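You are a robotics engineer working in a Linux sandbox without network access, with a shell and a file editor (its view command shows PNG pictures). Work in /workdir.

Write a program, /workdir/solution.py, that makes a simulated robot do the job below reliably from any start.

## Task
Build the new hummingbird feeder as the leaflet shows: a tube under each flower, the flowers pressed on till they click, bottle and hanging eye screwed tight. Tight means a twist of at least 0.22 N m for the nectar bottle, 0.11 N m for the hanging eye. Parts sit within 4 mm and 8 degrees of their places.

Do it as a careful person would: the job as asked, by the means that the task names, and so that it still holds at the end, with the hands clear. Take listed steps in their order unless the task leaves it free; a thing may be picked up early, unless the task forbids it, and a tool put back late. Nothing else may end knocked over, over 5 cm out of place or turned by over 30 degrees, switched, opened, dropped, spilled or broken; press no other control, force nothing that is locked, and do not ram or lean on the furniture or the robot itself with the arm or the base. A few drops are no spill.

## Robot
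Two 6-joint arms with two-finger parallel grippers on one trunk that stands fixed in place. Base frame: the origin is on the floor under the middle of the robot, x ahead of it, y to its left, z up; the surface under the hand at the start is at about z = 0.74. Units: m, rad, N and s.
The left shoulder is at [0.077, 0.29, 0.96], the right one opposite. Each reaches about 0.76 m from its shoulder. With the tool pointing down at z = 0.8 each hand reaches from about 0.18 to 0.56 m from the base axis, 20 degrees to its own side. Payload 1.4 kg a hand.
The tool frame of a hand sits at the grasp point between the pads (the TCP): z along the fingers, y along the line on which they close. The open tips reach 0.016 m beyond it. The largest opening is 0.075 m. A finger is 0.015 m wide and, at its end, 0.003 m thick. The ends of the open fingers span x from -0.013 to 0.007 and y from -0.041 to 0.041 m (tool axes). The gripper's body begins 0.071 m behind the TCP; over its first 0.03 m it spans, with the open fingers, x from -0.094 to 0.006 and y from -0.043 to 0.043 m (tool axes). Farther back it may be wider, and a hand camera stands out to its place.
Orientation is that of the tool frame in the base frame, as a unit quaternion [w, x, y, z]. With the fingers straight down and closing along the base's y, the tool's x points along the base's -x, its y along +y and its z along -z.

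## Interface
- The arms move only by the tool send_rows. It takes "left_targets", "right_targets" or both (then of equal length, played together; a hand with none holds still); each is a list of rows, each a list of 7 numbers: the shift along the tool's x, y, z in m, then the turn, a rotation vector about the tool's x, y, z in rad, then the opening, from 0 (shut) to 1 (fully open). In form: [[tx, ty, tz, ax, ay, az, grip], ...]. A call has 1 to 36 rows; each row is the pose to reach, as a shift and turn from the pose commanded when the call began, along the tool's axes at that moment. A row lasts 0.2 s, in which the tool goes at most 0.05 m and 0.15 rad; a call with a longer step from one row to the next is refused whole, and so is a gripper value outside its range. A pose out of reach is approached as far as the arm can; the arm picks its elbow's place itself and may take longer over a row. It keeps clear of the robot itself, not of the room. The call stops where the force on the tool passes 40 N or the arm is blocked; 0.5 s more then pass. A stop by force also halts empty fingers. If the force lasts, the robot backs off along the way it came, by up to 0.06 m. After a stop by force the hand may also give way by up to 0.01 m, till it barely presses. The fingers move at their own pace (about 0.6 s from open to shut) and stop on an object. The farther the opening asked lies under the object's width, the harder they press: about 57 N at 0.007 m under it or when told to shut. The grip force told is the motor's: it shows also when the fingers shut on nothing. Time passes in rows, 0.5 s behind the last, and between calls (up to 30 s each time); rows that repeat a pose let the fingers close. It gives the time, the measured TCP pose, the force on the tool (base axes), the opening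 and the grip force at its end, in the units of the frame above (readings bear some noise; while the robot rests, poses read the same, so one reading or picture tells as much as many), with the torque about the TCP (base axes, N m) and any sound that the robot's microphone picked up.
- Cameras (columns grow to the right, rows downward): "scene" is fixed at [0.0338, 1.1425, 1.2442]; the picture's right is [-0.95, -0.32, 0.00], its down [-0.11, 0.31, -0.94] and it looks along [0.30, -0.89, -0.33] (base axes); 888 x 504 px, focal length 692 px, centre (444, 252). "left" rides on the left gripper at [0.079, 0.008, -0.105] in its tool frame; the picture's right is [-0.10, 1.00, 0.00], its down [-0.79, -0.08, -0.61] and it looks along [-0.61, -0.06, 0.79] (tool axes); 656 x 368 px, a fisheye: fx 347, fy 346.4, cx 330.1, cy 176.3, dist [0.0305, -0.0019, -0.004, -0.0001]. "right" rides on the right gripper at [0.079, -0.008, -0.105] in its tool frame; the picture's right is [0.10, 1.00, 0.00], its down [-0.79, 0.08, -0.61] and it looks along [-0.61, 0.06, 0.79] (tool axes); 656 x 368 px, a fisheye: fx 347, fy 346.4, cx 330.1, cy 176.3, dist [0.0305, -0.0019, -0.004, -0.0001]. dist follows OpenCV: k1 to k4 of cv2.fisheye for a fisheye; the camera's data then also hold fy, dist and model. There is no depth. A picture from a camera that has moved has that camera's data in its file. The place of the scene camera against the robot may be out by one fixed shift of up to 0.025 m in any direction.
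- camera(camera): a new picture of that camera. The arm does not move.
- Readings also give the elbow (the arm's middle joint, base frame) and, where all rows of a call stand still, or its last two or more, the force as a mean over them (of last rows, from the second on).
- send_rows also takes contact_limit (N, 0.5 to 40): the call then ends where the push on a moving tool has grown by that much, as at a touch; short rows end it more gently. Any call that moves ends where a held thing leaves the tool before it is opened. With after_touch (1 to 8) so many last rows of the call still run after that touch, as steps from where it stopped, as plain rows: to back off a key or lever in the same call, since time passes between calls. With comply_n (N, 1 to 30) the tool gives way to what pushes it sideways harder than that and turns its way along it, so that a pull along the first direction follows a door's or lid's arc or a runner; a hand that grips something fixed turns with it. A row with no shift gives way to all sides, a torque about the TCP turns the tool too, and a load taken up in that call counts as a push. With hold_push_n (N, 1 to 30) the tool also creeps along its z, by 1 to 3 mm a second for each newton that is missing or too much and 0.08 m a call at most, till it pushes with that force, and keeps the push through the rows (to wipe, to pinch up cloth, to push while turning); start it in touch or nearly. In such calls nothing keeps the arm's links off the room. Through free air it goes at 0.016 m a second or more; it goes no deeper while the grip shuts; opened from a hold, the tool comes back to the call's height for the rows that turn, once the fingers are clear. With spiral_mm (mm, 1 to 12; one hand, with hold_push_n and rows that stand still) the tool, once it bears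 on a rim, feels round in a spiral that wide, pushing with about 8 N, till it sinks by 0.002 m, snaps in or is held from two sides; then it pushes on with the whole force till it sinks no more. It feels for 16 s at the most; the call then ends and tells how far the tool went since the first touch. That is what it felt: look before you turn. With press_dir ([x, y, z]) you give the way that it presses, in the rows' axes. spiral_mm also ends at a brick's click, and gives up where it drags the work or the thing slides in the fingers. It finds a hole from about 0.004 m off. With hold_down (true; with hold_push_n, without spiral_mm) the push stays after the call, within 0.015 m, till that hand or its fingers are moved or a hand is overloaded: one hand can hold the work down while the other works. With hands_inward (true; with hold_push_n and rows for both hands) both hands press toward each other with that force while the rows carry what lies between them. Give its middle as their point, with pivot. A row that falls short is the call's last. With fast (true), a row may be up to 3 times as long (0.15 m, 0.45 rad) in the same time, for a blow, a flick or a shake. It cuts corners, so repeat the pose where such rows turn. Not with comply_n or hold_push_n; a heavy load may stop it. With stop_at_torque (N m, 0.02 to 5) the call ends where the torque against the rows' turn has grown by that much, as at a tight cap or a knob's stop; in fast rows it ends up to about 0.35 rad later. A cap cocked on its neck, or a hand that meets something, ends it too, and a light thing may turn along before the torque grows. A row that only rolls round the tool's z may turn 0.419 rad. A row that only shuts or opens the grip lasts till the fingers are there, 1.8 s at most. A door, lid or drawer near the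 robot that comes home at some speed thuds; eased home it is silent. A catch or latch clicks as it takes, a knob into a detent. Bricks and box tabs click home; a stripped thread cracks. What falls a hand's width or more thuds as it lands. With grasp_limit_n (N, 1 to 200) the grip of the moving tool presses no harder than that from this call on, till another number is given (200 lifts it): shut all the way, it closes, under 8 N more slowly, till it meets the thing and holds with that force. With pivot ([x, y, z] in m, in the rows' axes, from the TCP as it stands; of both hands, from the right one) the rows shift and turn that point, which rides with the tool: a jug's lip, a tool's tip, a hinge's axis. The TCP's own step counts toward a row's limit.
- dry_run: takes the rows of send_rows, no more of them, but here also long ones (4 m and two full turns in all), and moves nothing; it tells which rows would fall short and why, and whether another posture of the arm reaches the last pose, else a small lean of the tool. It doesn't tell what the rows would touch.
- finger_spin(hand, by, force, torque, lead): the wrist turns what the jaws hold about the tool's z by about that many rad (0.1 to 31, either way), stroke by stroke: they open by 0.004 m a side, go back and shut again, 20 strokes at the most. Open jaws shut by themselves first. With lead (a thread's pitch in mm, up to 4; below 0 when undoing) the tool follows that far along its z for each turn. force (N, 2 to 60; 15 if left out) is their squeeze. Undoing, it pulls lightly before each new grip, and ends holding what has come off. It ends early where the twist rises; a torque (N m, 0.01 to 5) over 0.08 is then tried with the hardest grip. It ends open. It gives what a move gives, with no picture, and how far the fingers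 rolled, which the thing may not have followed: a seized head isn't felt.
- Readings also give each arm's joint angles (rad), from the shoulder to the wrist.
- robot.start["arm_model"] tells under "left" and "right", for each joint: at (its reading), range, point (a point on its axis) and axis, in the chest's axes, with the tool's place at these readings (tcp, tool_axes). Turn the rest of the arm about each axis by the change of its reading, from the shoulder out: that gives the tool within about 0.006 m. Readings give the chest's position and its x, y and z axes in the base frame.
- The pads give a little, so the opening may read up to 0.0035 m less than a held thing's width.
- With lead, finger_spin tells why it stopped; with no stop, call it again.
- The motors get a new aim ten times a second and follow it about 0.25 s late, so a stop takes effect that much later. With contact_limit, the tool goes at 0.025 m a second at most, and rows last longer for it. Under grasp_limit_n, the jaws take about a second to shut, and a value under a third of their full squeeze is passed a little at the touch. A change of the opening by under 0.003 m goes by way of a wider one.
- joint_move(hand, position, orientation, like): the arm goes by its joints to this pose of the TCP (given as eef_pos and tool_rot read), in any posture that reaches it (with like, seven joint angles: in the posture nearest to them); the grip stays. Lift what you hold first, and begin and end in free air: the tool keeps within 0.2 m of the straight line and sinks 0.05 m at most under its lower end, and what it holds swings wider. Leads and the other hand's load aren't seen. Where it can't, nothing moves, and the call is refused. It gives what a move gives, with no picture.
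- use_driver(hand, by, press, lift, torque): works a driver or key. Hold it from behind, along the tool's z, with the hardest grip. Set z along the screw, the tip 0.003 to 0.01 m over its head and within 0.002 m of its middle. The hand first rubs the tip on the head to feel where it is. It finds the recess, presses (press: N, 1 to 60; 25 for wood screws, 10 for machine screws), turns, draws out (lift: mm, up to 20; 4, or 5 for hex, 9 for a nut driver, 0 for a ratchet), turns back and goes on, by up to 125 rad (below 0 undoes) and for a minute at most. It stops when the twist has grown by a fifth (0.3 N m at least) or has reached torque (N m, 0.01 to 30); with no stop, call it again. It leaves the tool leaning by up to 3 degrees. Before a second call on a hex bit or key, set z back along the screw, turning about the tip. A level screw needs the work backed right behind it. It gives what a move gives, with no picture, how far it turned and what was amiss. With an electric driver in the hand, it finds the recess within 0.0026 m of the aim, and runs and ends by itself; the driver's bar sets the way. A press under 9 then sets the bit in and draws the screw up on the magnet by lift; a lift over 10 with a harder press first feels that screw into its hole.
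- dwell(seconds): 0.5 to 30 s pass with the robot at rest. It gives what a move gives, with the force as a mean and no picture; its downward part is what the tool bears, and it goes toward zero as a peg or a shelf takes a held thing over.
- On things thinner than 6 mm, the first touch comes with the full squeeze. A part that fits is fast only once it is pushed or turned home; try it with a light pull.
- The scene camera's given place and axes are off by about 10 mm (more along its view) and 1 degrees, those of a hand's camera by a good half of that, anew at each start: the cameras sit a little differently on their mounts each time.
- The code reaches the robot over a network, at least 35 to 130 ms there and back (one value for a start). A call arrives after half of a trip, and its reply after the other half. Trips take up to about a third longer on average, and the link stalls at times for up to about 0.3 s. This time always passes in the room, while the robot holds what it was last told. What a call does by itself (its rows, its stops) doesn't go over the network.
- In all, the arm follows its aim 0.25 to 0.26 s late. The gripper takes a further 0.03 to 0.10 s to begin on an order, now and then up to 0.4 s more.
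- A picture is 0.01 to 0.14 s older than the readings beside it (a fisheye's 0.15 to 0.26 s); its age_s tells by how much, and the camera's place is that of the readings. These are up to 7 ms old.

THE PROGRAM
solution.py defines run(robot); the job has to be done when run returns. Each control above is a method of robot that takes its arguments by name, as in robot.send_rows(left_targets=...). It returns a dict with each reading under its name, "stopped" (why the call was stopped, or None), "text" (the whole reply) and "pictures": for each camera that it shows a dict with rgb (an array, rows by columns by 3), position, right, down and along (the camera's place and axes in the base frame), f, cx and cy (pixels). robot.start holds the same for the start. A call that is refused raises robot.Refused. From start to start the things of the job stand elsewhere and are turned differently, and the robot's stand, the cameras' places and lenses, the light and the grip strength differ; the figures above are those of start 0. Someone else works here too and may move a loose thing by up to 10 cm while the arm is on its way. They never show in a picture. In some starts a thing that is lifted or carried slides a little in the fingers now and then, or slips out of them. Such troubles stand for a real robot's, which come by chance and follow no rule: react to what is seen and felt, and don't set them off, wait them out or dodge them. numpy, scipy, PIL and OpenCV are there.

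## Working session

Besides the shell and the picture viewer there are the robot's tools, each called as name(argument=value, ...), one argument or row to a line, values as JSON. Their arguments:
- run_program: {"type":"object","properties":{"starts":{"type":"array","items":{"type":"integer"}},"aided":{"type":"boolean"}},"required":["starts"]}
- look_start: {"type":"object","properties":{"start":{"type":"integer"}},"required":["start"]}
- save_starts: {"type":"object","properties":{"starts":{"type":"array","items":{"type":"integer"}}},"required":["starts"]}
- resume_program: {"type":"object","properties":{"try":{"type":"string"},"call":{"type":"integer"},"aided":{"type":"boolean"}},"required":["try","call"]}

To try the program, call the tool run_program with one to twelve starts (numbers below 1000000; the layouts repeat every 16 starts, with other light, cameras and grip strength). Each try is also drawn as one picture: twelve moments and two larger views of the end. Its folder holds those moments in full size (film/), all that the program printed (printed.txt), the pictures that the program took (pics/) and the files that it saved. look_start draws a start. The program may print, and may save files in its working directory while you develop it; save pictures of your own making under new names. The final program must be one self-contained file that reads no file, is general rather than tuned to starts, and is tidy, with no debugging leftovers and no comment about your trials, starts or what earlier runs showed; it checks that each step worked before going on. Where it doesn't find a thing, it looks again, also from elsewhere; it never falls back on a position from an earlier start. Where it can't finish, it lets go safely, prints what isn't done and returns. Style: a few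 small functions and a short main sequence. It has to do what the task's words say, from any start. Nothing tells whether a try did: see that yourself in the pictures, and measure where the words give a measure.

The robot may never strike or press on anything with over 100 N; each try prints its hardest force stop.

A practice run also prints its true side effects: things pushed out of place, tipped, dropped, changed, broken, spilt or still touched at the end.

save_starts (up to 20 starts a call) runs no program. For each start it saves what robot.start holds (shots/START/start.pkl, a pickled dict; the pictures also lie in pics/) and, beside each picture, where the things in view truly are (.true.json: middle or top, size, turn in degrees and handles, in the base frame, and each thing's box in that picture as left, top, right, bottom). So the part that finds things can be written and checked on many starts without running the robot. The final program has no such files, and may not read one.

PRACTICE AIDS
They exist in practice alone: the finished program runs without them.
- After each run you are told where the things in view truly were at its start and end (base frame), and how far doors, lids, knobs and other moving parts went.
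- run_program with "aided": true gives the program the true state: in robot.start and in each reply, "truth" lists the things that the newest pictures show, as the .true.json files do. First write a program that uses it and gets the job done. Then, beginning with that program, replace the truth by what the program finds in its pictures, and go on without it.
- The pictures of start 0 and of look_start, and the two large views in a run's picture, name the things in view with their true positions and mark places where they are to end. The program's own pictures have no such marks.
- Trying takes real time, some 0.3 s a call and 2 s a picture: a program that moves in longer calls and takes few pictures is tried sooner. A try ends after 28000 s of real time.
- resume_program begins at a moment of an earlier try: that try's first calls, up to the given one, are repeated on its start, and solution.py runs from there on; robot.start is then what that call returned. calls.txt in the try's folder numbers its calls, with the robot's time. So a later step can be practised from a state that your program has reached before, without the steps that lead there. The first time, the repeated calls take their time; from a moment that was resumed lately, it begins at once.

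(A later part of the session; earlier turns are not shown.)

View /workdir/v/e170.png

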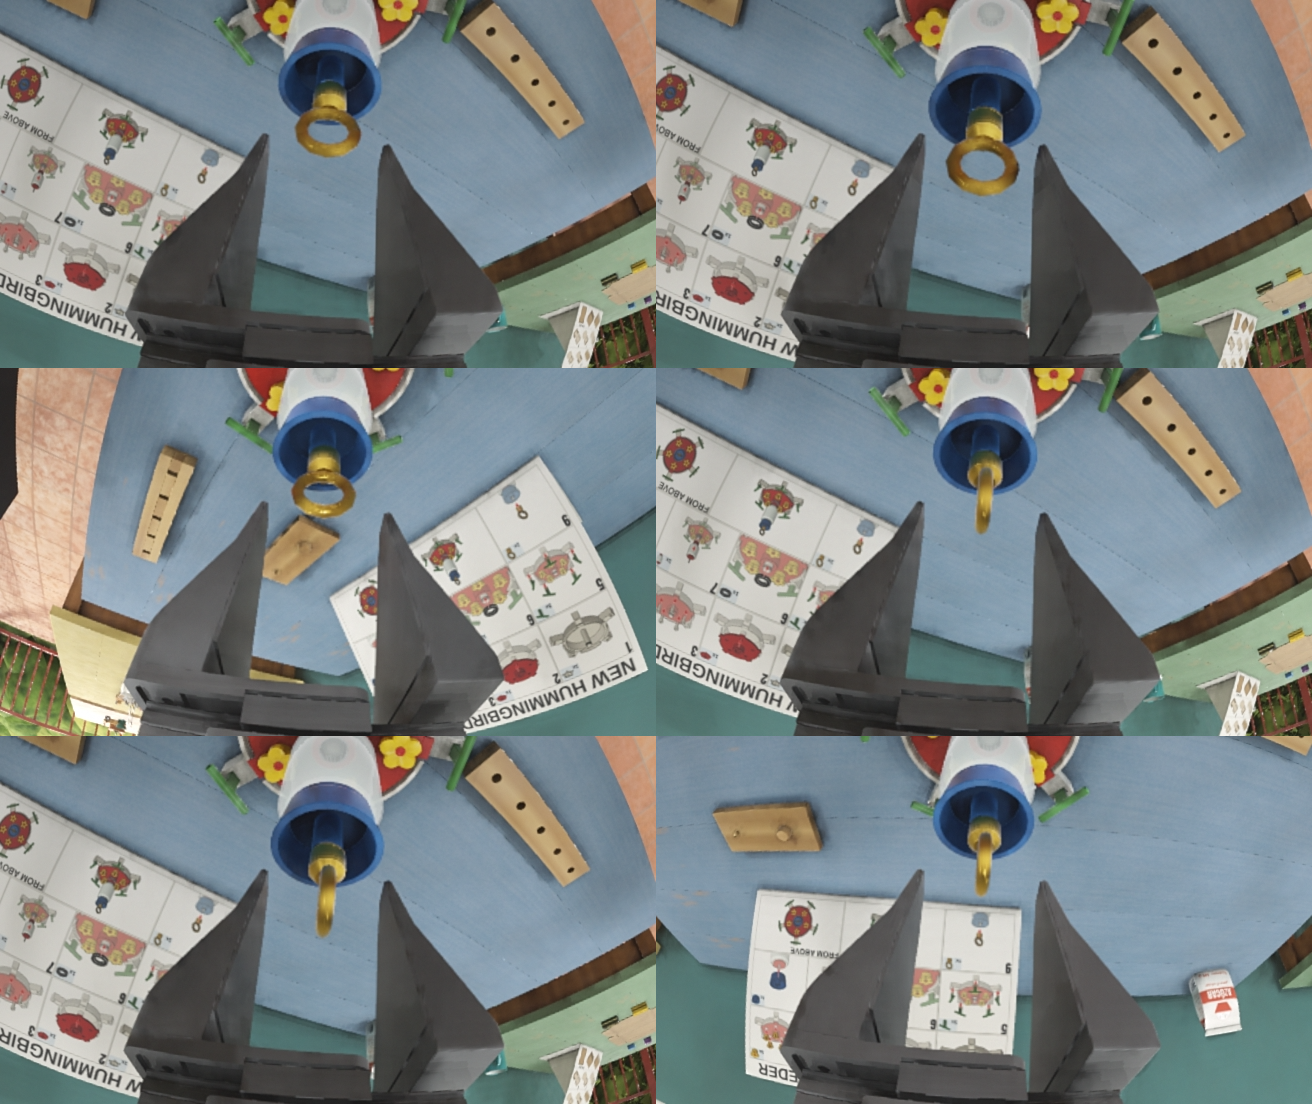

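```bash
cd /workdir && sed -n '/^class Builder/,$p' solution.py
```

```text
class Builder:
    def __init__(self, robot):
        self.robot, self.world = robot, World(robot.start)
        self.arms = {side: Arm(robot, self.world, side) for side in SHOULDER}
        self.busy, self.last_place = self.arms['right'], WORKPLACE
        self.plan, self.deliveries, self.earlier_clicks = None, 0, 0

    @property
    def basin(self):
        return self.world.things('basin')[0]

    @property
    def holder(self):
        return next((arm for arm in self.arms.values() if arm.load), None)

    @property
    def clicks(self):
        """How many flowers have been heard to click on and not to pop off again."""
        return sum(arm.clicks for arm in self.arms.values())

    def loose(self, *kinds):
        return [body for body in self.world.things(*kinds) if not body.parent]

    def fitted(self, *kinds):
        return [body for body in self.world.things(*kinds) if isinstance(body.parent, Body)]

    def missing(self, kind):
        return KINDS[kind].count - sum(body.fast for body in self.fitted(kind))

    def open_seats(self, kind, yaws=(0,)):
        """The seats in which no part of the kind is fast yet, each turned by the yaws."""
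        host, done = PLACES[kind].host, [body for body in self.fitted(kind) if body.fast]
        seats = [Seat(body, T @ turn(z=yaw)) for body in ([self.basin] if host == 'basin' else self.fitted(host))
                 for T in PLACES[kind].seats for yaw in yaws]
        return [seat for seat in seats if all(norm(offset(body, seat)[:2]) > 0.02 for body in done)]

    def choices(self, kind):
        """The open seats in every turn that the part may have there."""
        seats = self.open_seats(kind, np.arange(0, 6.28, KINDS[kind].period if kind in ('cover', 'perch') else pi / 12))
        if not seats:
            raise Hopeless(f'there is no seat for a {kind}')
        return seats

    # ------------------------------------------------------------ looking

    def park(self, arm):
        T = view_pose(arm.side, *PARK)
        if norm((arm.hand.T - T)[:3, 3]) > 0.04:
            arm.travel(T)

    def use(self, side):
        """The arm of that side, with the other one out of its way."""
        for arm in self.arms.values():
            if arm.side != side:
                self.park(arm)
        if self.busy.side != side:
            self.busy = self.arms[side]
            self.busy.rest()
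        return self.busy

    def survey(self):
        """Look over the table; the arms' offsets are found from its large things first, then everything is."""
        large = ('basin', 'cover', 'ring')
        shots = [(side, arm.hand.q, arm.hand.width, Picture(self.robot.start['pictures'][side]['rgb']))
                 for side, arm in self.arms.items()]
        for side, _, _, picture in shots * 2:
            self.world.observe(self.world.hands[side], picture, large)
        for side, view in [('right', PARK), *product(['left'], VIEWS + [PARK]), *product(['right'], VIEWS[::-1])]:
            arm = self.arms[side]
            with suppress(Mishap):
                arm.travel(view_pose(side, *view), NARROW)
            shots.append((side, arm.hand.q, arm.hand.width, arm.look(large)))
        self.world.start_over()
        for side, q, width, picture in shots:
            self.world.hands[side].moved(q, width)
            self.world.observe(self.world.hands[side], picture, KINDS)
        self.find('basin')
        self.basin.fast = True

    def views_of(self, xy):
        """Bring the nearer hand, or else the free one, to one view of a place after another."""
        side, other = ('left', 'right') if xy[1] > 0 else ('right', 'left')
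        if self.arms[side].load:
            side, xy = other, np.clip(xy, [0, -0.18], [1, 0.18])
        arm, tilt = self.use(side), np.interp(norm(xy - SHOULDER[side][:2]), (0.5, 0.75), (0, 0.75))
        for yaw, back in ((0, 0.06), (1.1 - tilt, 0.025), (tilt - 1.1, 0.025)):
            ahead = at(*xy, 0.85) @ turn(z=bearing(side, xy) + yaw)
            q = raised(arm.hand, ahead @ at(x=-back - 0.23 * np.tan(tilt)) @ turn(y=-tilt) @ DOWN, 0.94)
            if slack(q) > 0.03 and clearance(arm.hand, arm.hand.true_pose(q), NARROW, obstacles(self.world)) > 0.012:
                with suppress(Mishap):
                    arm.travel(arm.hand.true_pose(q), NARROW)
                yield arm

    def find(self, kind):
        """Make sure that a loose thing of the kind is known: look near the last place of work, then all over."""
        places = np.array([self.last_place, *product((0.27, 0.45, 0.62), (-0.48, -0.16, 0.16, 0.48))])
        views = (arm for xy in sorted(places, key=lambda xy: norm(xy - self.last_place)) for arm in self.views_of(xy))
        while not self.loose(kind):
            arm = next(views, None)
            if not arm:
                raise Hopeless(f'no {kind} is to be seen')
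            arm.look(KINDS)

    def account(self):
        """Look for the things that have stopped showing where they were, since they may stand in the hands' way."""
        for body in self.world.absent():
            views = self.views_of(body.T[:2, 3])
            while not body.sought and self.world.lacks(body.kind) and (arm := next(views, None)):
                arm.look(KINDS)
            body.sought = True
        if self.world.lacks('bottle'):
            self.find('bottle')

    def inspect(self, kind):
        """Look where something went wrong, until the basin and all parts of the kind have shown again."""
        for arm in self.views_of(self.last_place if self.basin.credit else self.basin.T[:2, 3]):
            picture = arm.look()
            if self.basin_missed() or any(body.missed and body.fast for body in self.fitted(kind)):
                self.world.relocate(picture, arm.hand, self.basin)
            for seat in self.open_seats(kind):
                self.world.probe(picture, arm.hand, kind, self.basin, seat_pose(seat))
            self.world.observe(arm.hand, picture, KINDS)
            if not self.in_doubt(kind):
                return
        for body in self.fitted(kind):
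            if self.basin.credit and not body.credit and not (kind in TWISTS or (body.fast and kind == 'flower')):
                self.world.forget(body)

    def in_doubt(self, kind):
        return self.world.lacks(kind) or not all(body.credit for body in [self.basin, *self.fitted(kind)])

    def basin_missed(self):
        bodies = [self.basin, *self.fitted('cover', 'bottle', 'moat')]
        return any(body.missed for body in bodies) and not any(body.seen for body in bodies)

    def shows(self, body):
        """Whether the last picture bears the thing out; of a part on its thread, little may show."""
        if body.kind == 'basin':
            return not self.basin_missed()
        if body.kind in TWISTS and body.parent:
            return body.seen or (body.quality > 0.2 and not self.basin_missed())
        return body.credit and not body.missed

    def confirm(self, arm, body):
        """Look, and insist that the picture does not tell against the thing being where it is thought to be."""
        picture = arm.look()
        if arm.load and arm.load.quality < 0.65 and self.world.refit(picture, arm.hand, arm.load) > 0.25:
            raise Mishap(f'the {arm.load.kind} has swung in the fingers')
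        self.world.reconsider(picture, arm.hand, body)
        if body is not arm.load and not self.shows(body):
            body.credit = 0
            fell_off = body.kind == 'tube' or (body.kind in TWISTS and not body.fast and not self.basin_missed())
            if fell_off or not (body.parent or body.fast):
                self.world.forget(body)
                self.world.observe(arm.hand, picture, KINDS)
            raise Mishap(f'the {body.kind} does not show where it was')

    # ------------------------------------------------------------ taking and leaving

    def grasp(self, arm, plan, distances):
        """From nearby, steer the open fingers round the part by sight and shut them on it."""
        body, hold = plan.body, inv(plan.body.pose()) @ plan.grasp.T
        for distance in distances:
            self.confirm(arm, body)
            tolerance = 0.004 if distance else 0.0016
            arm.settle(backed_off(body.pose() @ hold, distance), PADS, tolerance, tolerance)
        if norm(arm.error(body.pose() @ hold, PADS)[0]) > 0.005 - plan.grasp.short / 6:
            raise Mishap(f'the fingers did not get round the {body.kind}')
        arm.grip(plan.grasp.width + 0.005)
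        for _ in range(2):
            if arm.opening or arm.hand.width > plan.grasp.width + 0.003:
                arm.grip(0, GENTLE if plan.grasp.short else FIRM)
        if not -0.0045 < arm.hand.width - plan.grasp.width < 0.003:
            if body.missed and not body.fast:
                self.lose(body)
            raise Mishap(f'the fingers missed the {body.kind}')
        body.put(arm.hand, inv(arm.hand.T) @ body.pose(), IN_HAND, 0.4, PADS)
        self.plan, self.deliveries, self.earlier_clicks = plan, 0, self.clicks

    def reach(self, plan):
        arm, self.last_place = self.use(plan.side), plan.grasp.T[:2, 3]
        arm.travel(backed_off(plan.grasp.T, 0.045), plan.opening)
        self.grasp(arm, plan, (0.02, 0.001, 0))
        return arm

    def pick(self, plan):
        arm = self.reach(plan)
        arm.rise({'basin': 0.04, 'perch': 0.025}.get(plan.body.kind, 0.02))
        self.confirm(arm, plan.body)

    def drag(self, plan):
        """Draw a part that is too far to be grasped nearer, under the shut fingers, and look for it anew."""
        arm, body, self.last_place = self.use(plan.side), plan.body, plan.body.T[:2, 3]
        hold, inward = at(*-body.middle()) @ plan.grasp.T, unit((SHOULDER[plan.side] - body.middle()) * [1, 1, 0])
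        arm.travel(at(z=0.025) @ plan.grasp.T, 0)
        for height in (0.012, 0.005):
            self.confirm(arm, body)
            arm.settle(at(*body.middle()) @ at(z=height) @ hold, PADS, 0.002, 0.002)
        arm.move(at(*body.middle()) @ hold, 0.002, push=1.2, relax=False)
        arm.move(at(*body.middle() + 0.045 * inward) @ hold, 0.003, push=1.2)
        self.world.forget(body)
        arm.move(backed_off(arm.hand.T, 0.04))
        arm.look([body.kind])

    def release(self, arm, seat=None):
        """Stop pushing, open the fingers and draw them back."""
        body = arm.load
        arm.follow([arm.hand.q], hold=0)
        T = body.pose()
        if seat:
            T = at(*seat_pose(seat, offset(body, seat)[2] * (body.kind in TWISTS))[:3, 3]) @ turn(z=heading(T))
            body.put(self.basin, inv(self.basin.pose()) @ T, SEATED, 0.3)
        elif lean(T) < 0.3:
            body.put(None, resting(body.kind, turn(z=heading(T)), T[:2, 3]), STANDING)
        else:
            body.put(None, T, FALLEN)
        arm.grip(max(arm.hand.width, 0.028) + 0.019 if body.kind in TWISTS else arm.hand.width + 0.011)
        arm.move(backed_off(arm.hand.T, 0.025), 0.006)

    def set_down(self, arm, T):
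        body, self.last_place = arm.load, T[:2, 3]
        arm.travel(at(z=0.04 if body is self.basin else 0.016) @ T @ inv(body.T))
        self.confirm(arm, body)
        arm.settle(at(z=0.004) @ T @ inv(body.T), PADS, 0.004, 0.003)
        arm.move(at(z=(T - body.pose())[2, 3] - 0.001) @ arm.hand.T, 0.002, push=0.7)
        self.release(arm)
        self.confirm(arm, body)

    def put_away(self, arm):
        """Leave the load on the table: where it was meant to go, or else anywhere near."""
        stops = table_stops(self.world, arm.load, (arm.hand.T[:2, 3] + MIDDLE[arm.side][:2]) / 2)
        for goals in [self.plan.goals, stops] if self.plan.goals and not self.plan.goals.depth else [stops]:
            goal = easiest_goal(self.world, arm.hand, arm.load, goals)
            if goal is not None:
                return self.set_down(arm, goals.poses[goal])
        T = resting(arm.load.kind, pose(R=arm.load.pose()[:3, :3]), stops.poses[0, :2, 3])
        return self.set_down(arm, T)

    def withdraw(self):
        """After a mishap: remember the pose, feel whether the load is still held, and draw the hand back."""
        arm, body = self.busy, self.busy.load
        arm.hand.setbacks.append(arm.hand.T)
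        if body:
            arm.grip(0)
            if arm.hand.width < 0.6 * self.plan.grasp.width:
                self.last_place = arm.hand.T[:2, 3]
                self.lose(body)
            elif self.caught(arm):
                body.fast |= self.clicked(arm)
                self.release(arm, Seat(self.basin, inv(self.basin.pose()) @ body.pose()))
        if not arm.load and not arm.opening:
            arm.grip(arm.hand.width + 0.012)
        if arm.hand.T[2, 3] < (1.02 if arm.load else 0.93):
            arm.rise(0.04)

    def caught(self, arm):
        """Whether lifting the load might lift the feeder with it."""
        body = arm.load
        threaded = body.kind in TWISTS and any(sits(body, seat) for seat in self.open_seats(body.kind))
        return threaded or self.clicked(arm) or (body.fast and body is not self.basin)

    def lose(self, body):
        if body.kind == 'basin':
            body.put(None, resting('basin', turn(z=heading(body.pose())), body.pose()[:2, 3]), STANDING)
            body.credit = 0
        else:
            self.world.forget(body)

    # ------------------------------------------------------------ fitting

    def peek(self, arm, T):
        """Check on the basin from one side of a pose in which the load will hide it."""
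        dots = obstacles(self.world)
        poses = [at(z=height) @ T @ at(y=y) for height, y in product((0.01, 0.04, 0.07), (-0.1, 0.1))]
        costs = [strain(arm.hand, T) + crowding(clearance(arm.hand, T, arm.hand.width, dots, arm.load) - 0.01)
                 + norm((T - arm.hand.T)[:3, 3]) for T in poses]
        if min(costs) < np.inf:
            arm.travel(poses[np.argmin(costs)])
            self.confirm(arm, self.basin)

    def aim(self, arm, seat, height, tolerance):
        """Hold the load's lower end at a height over its seat, going by what the camera shows of both."""
        body = arm.load
        for _ in range(3):
            self.confirm(arm, self.basin)
            target = seat_pose(seat, height) @ inv(body.T)
            shift, spin = arm.error(target, body.T[:3, 3])
            if norm(shift[:2]) < 1.3 * tolerance and abs(shift[2]) < 0.0015 + tolerance and norm(spin) < 0.05:
                break
            if norm(shift[:2]) > 0.012:
                arm.travel(at(z=0.008) @ target)
            else:
                arm.settle(target, body.T[:3, 3], tolerance, 0.001 + tolerance)
        if norm(arm.error(target, body.T[:3, 3])[0]) > 0.0045 + tolerance:
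            raise Mishap(f'the {body.kind} did not get over its seat')

    def lower(self, arm, seat):
        """Lower the load, gently at first, and tell whether it went into the seat."""
        body, place = arm.load, PLACES[arm.load.kind]
        if self.clicked(arm):
            return True
        entry = min(max(place.depth - 0.006, 0), offset(body, seat)[2])
        for height, short, push, step in ((entry, min(place.short, 0.003), 1.5, 0.002), (0, place.short, place.push, 0.004)):
            arm.move(seat_pose(seat, min(height, offset(body, seat)[2] - 0.001)) @ inv(body.T), step, push=push)
            if offset(body, seat)[2] > height + short or self.clicked(arm):
                return self.clicked(arm)
        for push in (12, 18, 25) if body.kind == 'flower' else ():
            if not self.clicked(arm):
                arm.move(at(z=-0.002) @ arm.hand.T, push=push)
        return body.kind != 'flower' or self.clicked(arm)

    def clicked(self, arm):
        self.earlier_clicks = min(self.earlier_clicks, self.clicks)
        return arm.load.kind == 'flower' and self.clicks > self.earlier_clicks

    def insert(self, arm, seat):
        """Set the load into its seat; where it stays on the rim, learn from that, lift it and try a little to one side."""
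        body, depth = arm.load, PLACES[arm.load.kind].depth
        if (sits(body, seat, depth) and self.lower(arm, seat)) or body.fast:
            return
        if body.kind == 'cover':
            self.peek(arm, seat_pose(seat, depth + 0.016) @ inv(body.T))
        arm.travel(seat_pose(seat, depth + 0.016) @ inv(body.T))
        self.aim(arm, seat, depth + 0.007, 0.004)
        drifts, error = [np.zeros(2)], np.interp(tool_tilt(arm.hand.T), (0.35, 0.78), SIGHT_ERRORS.get(body.kind, (0, 0)))
        for shift in (TRIES + [error, 0]) * MM:
            shift = shift @ unit(arm.hand.T[:2, :2].T) - np.mean(drifts, 0)
            aside = Seat(seat.host, at(*shift @ seat.host.pose()[:2, :2]) @ seat.T)
            self.aim(arm, aside, depth + 0.003, 0.0007)
            if self.lower(arm, aside):
                return
            self.confirm(arm, self.basin)
            if abs(offset(body, seat)[2] - depth) < 0.004:
                self.world.touch(body, seat.host, offset(body, seat)[2] - depth)
            drifts.append(np.clip(offset(body, aside)[:2], -0.003, 0.003))
            arm.move(at(z=depth + 0.004 - offset(body, seat)[2]) @ arm.hand.T, 0.004)
        self.basin.credit = 0
        raise Mishap(f'the {body.kind} did not go in')

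    def fit(self, arm, seat):
        body, self.last_place = arm.load, self.basin.T[:2, 3]
        self.insert(arm, seat)
        body.fast = body.kind not in TWISTS or self.screw(arm)
        self.leave(arm, seat)

    def leave(self, arm, seat):
        """Let go of a part on its seat, and see that it stays there."""
        body = arm.load
        self.release(arm, seat)
        self.confirm(arm, body)
        body.fast &= sits(body, seat) or body.kind == 'flower'

    def screw(self, arm):
        """Turn the held part by one stroke; once it resists, go on in small steps. Tells whether it is tight."""
        axis, twist, readings = arm.load.pose()[:3, 3], TWISTS[arm.load.kind], [0]
        reply = arm.turn(axis, sweep(arm.hand, axis, arm.hand.T), push=4, stop_at_torque=0.4 * twist)
        for _ in range(12 if reply['stopped'] else 0):
            readings.append(arm.turn(axis, 0.02, push=10, twist=twist)[arm.side + '_ft_torque'][2])
            if np.mean(readings[-2:]) >= twist or strain(arm.hand, arm.hand.T) > 2:
                break
        return np.mean(readings[-2:]) >= twist

    # ------------------------------------------------------------ choosing the next step

    def plan_basin(self, points, sides, limit):
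        """A move of the basin that brings some of its points within easy reach of those arms, if they are not and there is room."""
        def distance(T):
            return min(norm((apply(T @ inv(self.basin.T), points) - SHOULDER[side])[:, :2], axis=1).mean() for side in sides)

        if distance(self.basin.T) < limit:
            return None
        stops = [resting('basin', turn(z=heading(self.basin.T) + yaw), xy)
                 for xy in free_spots(self.world, self.basin, WORKPLACE, 2) for yaw in ALL_ROUND[::2] if abs(xy[1]) < 0.17]
        stops = np.array([T for T in stops if distance(T) < distance(self.basin.T) - 0.05])
        goals = Goals(stops, np.array([15 * distance(T) for T in stops]), 0)
        return plan_transfer(self.world, self.basin, self.basin.T, goals, obstacles(self.world, self.basin))

    def plan_workplace(self, limit):
        """A move that brings a far basin within easy reach of both arms, or makes room for it there."""
        basin, distance = self.basin, shoulder_distance(self.basin.T[:2, 3])
        plan = self.plan_basin([basin.T[:3, 3]], SHOULDER, limit)
        for xy in free_spots(self.world, basin, WORKPLACE, 1, self.loose(*UPPER_PARTS)) if distance > limit and not plan else ():
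            if abs(xy[1]) < 0.17 and shoulder_distance(xy) < distance - 0.06:
                return self.plan_clearing([basin], UPPER_PARTS, 0.055, np.r_[xy - basin.T[:2, 3], 0])
        return plan

    def plan_clearing(self, bodies, kinds, gap, shift=0):
        """A move that takes a loose part of those kinds, which is nearer than the gap to one of the bodies, well away from it."""
        def distance(other, T):
            return min((load_gap(T, other.mesh, body.dots() + shift) for body in bodies if body is not other), default=1)

        for other in sorted(self.loose(*kinds), key=lambda other: distance(other, other.T)):
            if distance(other, other.T) < gap:
                aside = np.array([0.05, 0.3 * np.sign(other.T[1, 3])]) * (other is not self.basin)
                poses, costs, _ = table_stops(self.world, other, WORKPLACE + aside)
                costs += [3 * (1 - T[2, 2]) if distance(other, T) > gap + 0.01 else np.inf for T in poses]
                plan = plan_transfer(self.world, other, other.T, Goals(poses, costs, 0), obstacles(self.world, other))
                if plan:
                    return plan
        return None

    def plan_fetch(self, bodies, goals):
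        """The easiest move that brings one of the loose parts to a seat, or to a stop on its way there."""
        plan = cheapest(plan_transfer(self.world, body, body.pose(), goals, obstacles(self.world, body)) for body in bodies)
        if not plan or plan.cost > 2.2:
            plan = cheapest([plan, *[plan_relay(self.world, body, goals) for body in ([plan.body] if plan else bodies)]])
        return plan

    def plans(self, kind):
        """Moves that would help, the most urgent first; fallen parts go before the others, while there is a choice of seats."""
        goals, parts = seat_goals(kind, self.choices(kind)), self.loose(kind)
        fallen = [body for body in parts if lean(body.T) > 0.5]
        yield self.plan_clearing(parts, ['bottle'], 0.002)
        if not self.fitted(kind, 'ring'):
            yield self.plan_workplace(0.5 if self.fitted('cover') else 0.45)
        yield self.plan_fetch(fallen, goals)
        yield self.plan_clearing(fallen, PLACES, 0.015)
        plan = self.plan_fetch([body for body in parts if body not in fallen], goals)
        if (not plan or plan.cost > 2.5) and not self.fitted('ring') and any(within_grasp(self.world, body) for body in parts):
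            yield self.plan_clearing([self.basin], ['bottle'], 0.02)
            yield self.plan_basin(goals.poses[:, :3, 3], [plan.side] if plan else SHOULDER, 0.52 if plan else 0.4)
        yield plan
        yield self.plan_clearing(parts, HOLDS, 0.025)
        far = [body for body in parts if shoulder_distance(body.T[:2, 3]) > 0.6 and not within_grasp(self.world, body)]
        yield cheapest(plan_drag(self.world, body) for body in far)

    def fetch(self, kind):
        """Pick up what has to be moved next; if nothing can be, look more closely, then allow the fingers to brush past things."""
        self.account()
        self.find(kind)
        views = self.views_of(self.loose(kind)[0].T[:2, 3])
        for self.world.leeway in (0, 0, 0.004, 0.007):
            plan = next(filter(None, self.plans(kind)), None)
            if plan:
                return self.pick(plan) if plan.goals else self.drag(plan)
            for arm in views:
                arm.look(KINDS)
            self.find(kind)
        raise Hopeless(f'no hand can get at the {kind}')

    def deliver(self, arm):
        """Take the load to the easiest seat, unless it is bound for the table or has not gone in with this hold."""
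        self.deliveries += 1
        if arm.load.kind in PLACES and self.deliveries <= 3 and (not self.plan.goals or self.plan.goals.depth):
            seats = self.choices(arm.load.kind)
            goal = easiest_goal(self.world, arm.hand, arm.load, seat_goals(arm.load.kind, seats))
            if goal is not None:
                return self.fit(arm, seats[goal])
        return self.put_away(arm)

    def go_on(self, body):
        """Take hold of a part that is on its seat but not yet home, and screw or press it on."""
        seat = min(self.choices(body.kind), key=lambda seat: norm((seat_pose(seat) - body.pose()) * [1, 1, 1, 100]))
        return self.screw_on(body, seat) if body.kind in TWISTS else self.press_on(body, seat)

    def press_on(self, body, seat):
        plan = plan_transfer(self.world, body, body.pose(), seat_goals(body.kind, [seat]), obstacles(self.world, body) - [0, 0, 0.004])
        self.fit(self.reach(required(plan, body.kind)), seat)

    def screw_on(self, body, seat):
        plan = required(plan_stroke(self.world, body), body.kind)
        arm, start = self.use(plan.side), backed_off(plan.grasp.T, 0.02)
        if norm((arm.hand.T - start)[:3, 3]) < 0.025 and arm.opening > plan.opening - 0.004:
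            arm.swing(start)
        else:
            arm.travel(backed_off(start, 0.025), plan.opening)
        self.grasp(arm, plan, (0.001, 0))
        body.fast = self.screw(arm)
        self.leave(arm, seat)

    def advance(self, kind):
        begun = [body for body in self.fitted(kind) if not body.fast]
        if self.holder:
            self.deliver(self.use(self.holder.side))
        elif begun:
            self.go_on(begun[0])
        else:
            self.fetch(kind)

    def complete(self, kind):
        """Fit all parts of one kind, recovering from mishaps."""
        troubled = False
        for _ in range(2 * KINDS[kind].count + 24 + 50 * (kind in TWISTS)):
            try:
                if troubled:
                    self.withdraw()
                    if self.in_doubt(kind):
                        self.inspect(kind)
                    troubled = False
                if not self.missing(kind):
                    return
                self.advance(kind)
            except Mishap:
                troubled = True
        raise Hopeless(f'the {kind} failed too often')

    def secure_flowers(self):
        """If a flower has popped off its catch, press on one after the other until it clicks again."""
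        flowers = sorted(self.fitted('flower'), key=lambda body: -body.T[2, 3])
        for body in flowers * 2:
            try:
                if self.clicks < len(flowers):
                    self.press_on(body, Seat(self.basin, body.T))
            except (Mishap, Hopeless):
                with suppress(Mishap):
                    self.withdraw()

    def stand_clear(self):
        """Put down what is still held, and take both hands away."""
        for arm in [self.busy, *self.arms.values()] * 2:
            with suppress(Mishap, Hopeless):
                if arm.load:
                    self.put_away(arm)
                self.park(arm)


def run(robot):
    builder = Builder(robot)
    try:
        builder.survey()
        for kind in PLACES:
            builder.complete(kind)
            builder.secure_flowers()
    except (Hopeless, Mishap) as reason:
        print(f'Cannot go on: {reason}.')
    finally:
        builder.stand_clear()
    left = [f'{builder.missing(kind)} x {kind}' for kind in PLACES if builder.missing(kind)]
    left += ['a flower has not clicked'] * (builder.clicks < len(builder.fitted('flower')))
    print(f'Not done: {", ".join(left)}.' if left else 'The feeder is built.')
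```

```bash
cd /workdir && cat > tubes_check.py <<'E'
import sys, glob, cv2, numpy as np
from multiprocessing import Pool
def one(d):
    fs = sorted(glob.glob(d + '/pics/*.png'), key=lambda f: int(f.split('/')[-1].split('_')[0]))
    fs = [f for f in fs if 'scene' not in f]
    best = None
    for f in fs[: len(fs) * 6 // 10]:
        im = cv2.imread(f); h = cv2.cvtColor(im, cv2.COLOR_BGR2HSV)
        red = (((h[..., 0] < 7) | (h[..., 0] > 172)) & (h[..., 1] > 150) & (h[..., 2] > 50)).astype(np.uint8)
        n, lab, st, _ = cv2.connectedComponentsWithStats(red)
        if n < 2: continue
        k = 1 + st[1:, 4].argmax()
        if st[k, 4] < 9000: continue
        hull = np.zeros_like(red); cv2.fillConvexPoly(hull, cv2.convexHull(cv2.findNonZero((lab == k).astype(np.uint8))), 1)
        yellow = (h[..., 0] > 18) & (h[..., 0] < 34) & (h[..., 1] > 160) & (h[..., 2] > 90)
        if (yellow & (hull > 0)).sum() < 40: best = f, im, st[k]
    f, im, (x, y, w, hh, _) = best
    cx = int(np.clip(x + w // 2, 170, 656 - 170)); cy = int(np.clip(y + hh // 2, 140, 368 - 140))
    c = im[cy - 140:cy + 140, cx - 170:cx + 170].copy()
    cv2.putText(c, d.split('start')[-1] + ':' + f.split('/')[-1][:-4], (3, 272), 0, 0.55, (0, 255, 255), 2)
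    return c
ds = sorted(glob.glob(f'runs/{sys.argv[1]}_start*'))
cs = Pool(4).map(one, ds)
cs += [cs[0] * 0] * (-len(cs) % 4)
cv2.imwrite('v/tubes.png', np.vstack([np.hstack(cs[i:i + 4]) for i in range(0, len(cs), 4)]))
E
python tubes_check.py 047; head -c 600 runs/047_start170/calls.txt; awk '{$1="";$2="";print}' runs/047_start*/calls.txt | sort | uniq -c | sort -rn | head
```

```text
1 5.3 s send_rows
2 6.1 s joint_move
3 6.2 s camera
4 9.8 s send_rows
5 10.6 s joint_move
6 10.7 s camera
7 14.1 s send_rows
8 14.9 s joint_move
9 15.1 s camera
10 21.0 s send_rows
11 21.8 s joint_move
12 21.9 s camera
13 26.1 s send_rows
14 26.9 s joint_move
15 27.2 s camera
16 31.4 s send_rows
17 32.1 s joint_move
18 32.2 s camera
19 36.3 s send_rows
20 37.1 s joint_move
21 37.2 s camera
22 41.5 s send_rows
23 42.3 s joint_move
24 42.4 s camera
25 48.2 s send_rows
26 49.0 s joint_move
27 49.1 s camera
28 52.4 s send_rows
29 53.2 s joint_move
30 53.3 s camera
31 63.4 s send_rows
32 64.2 s joi   7118   s send_rows
   3215   s camera
    973   s joint_move
     36   s dwell
```

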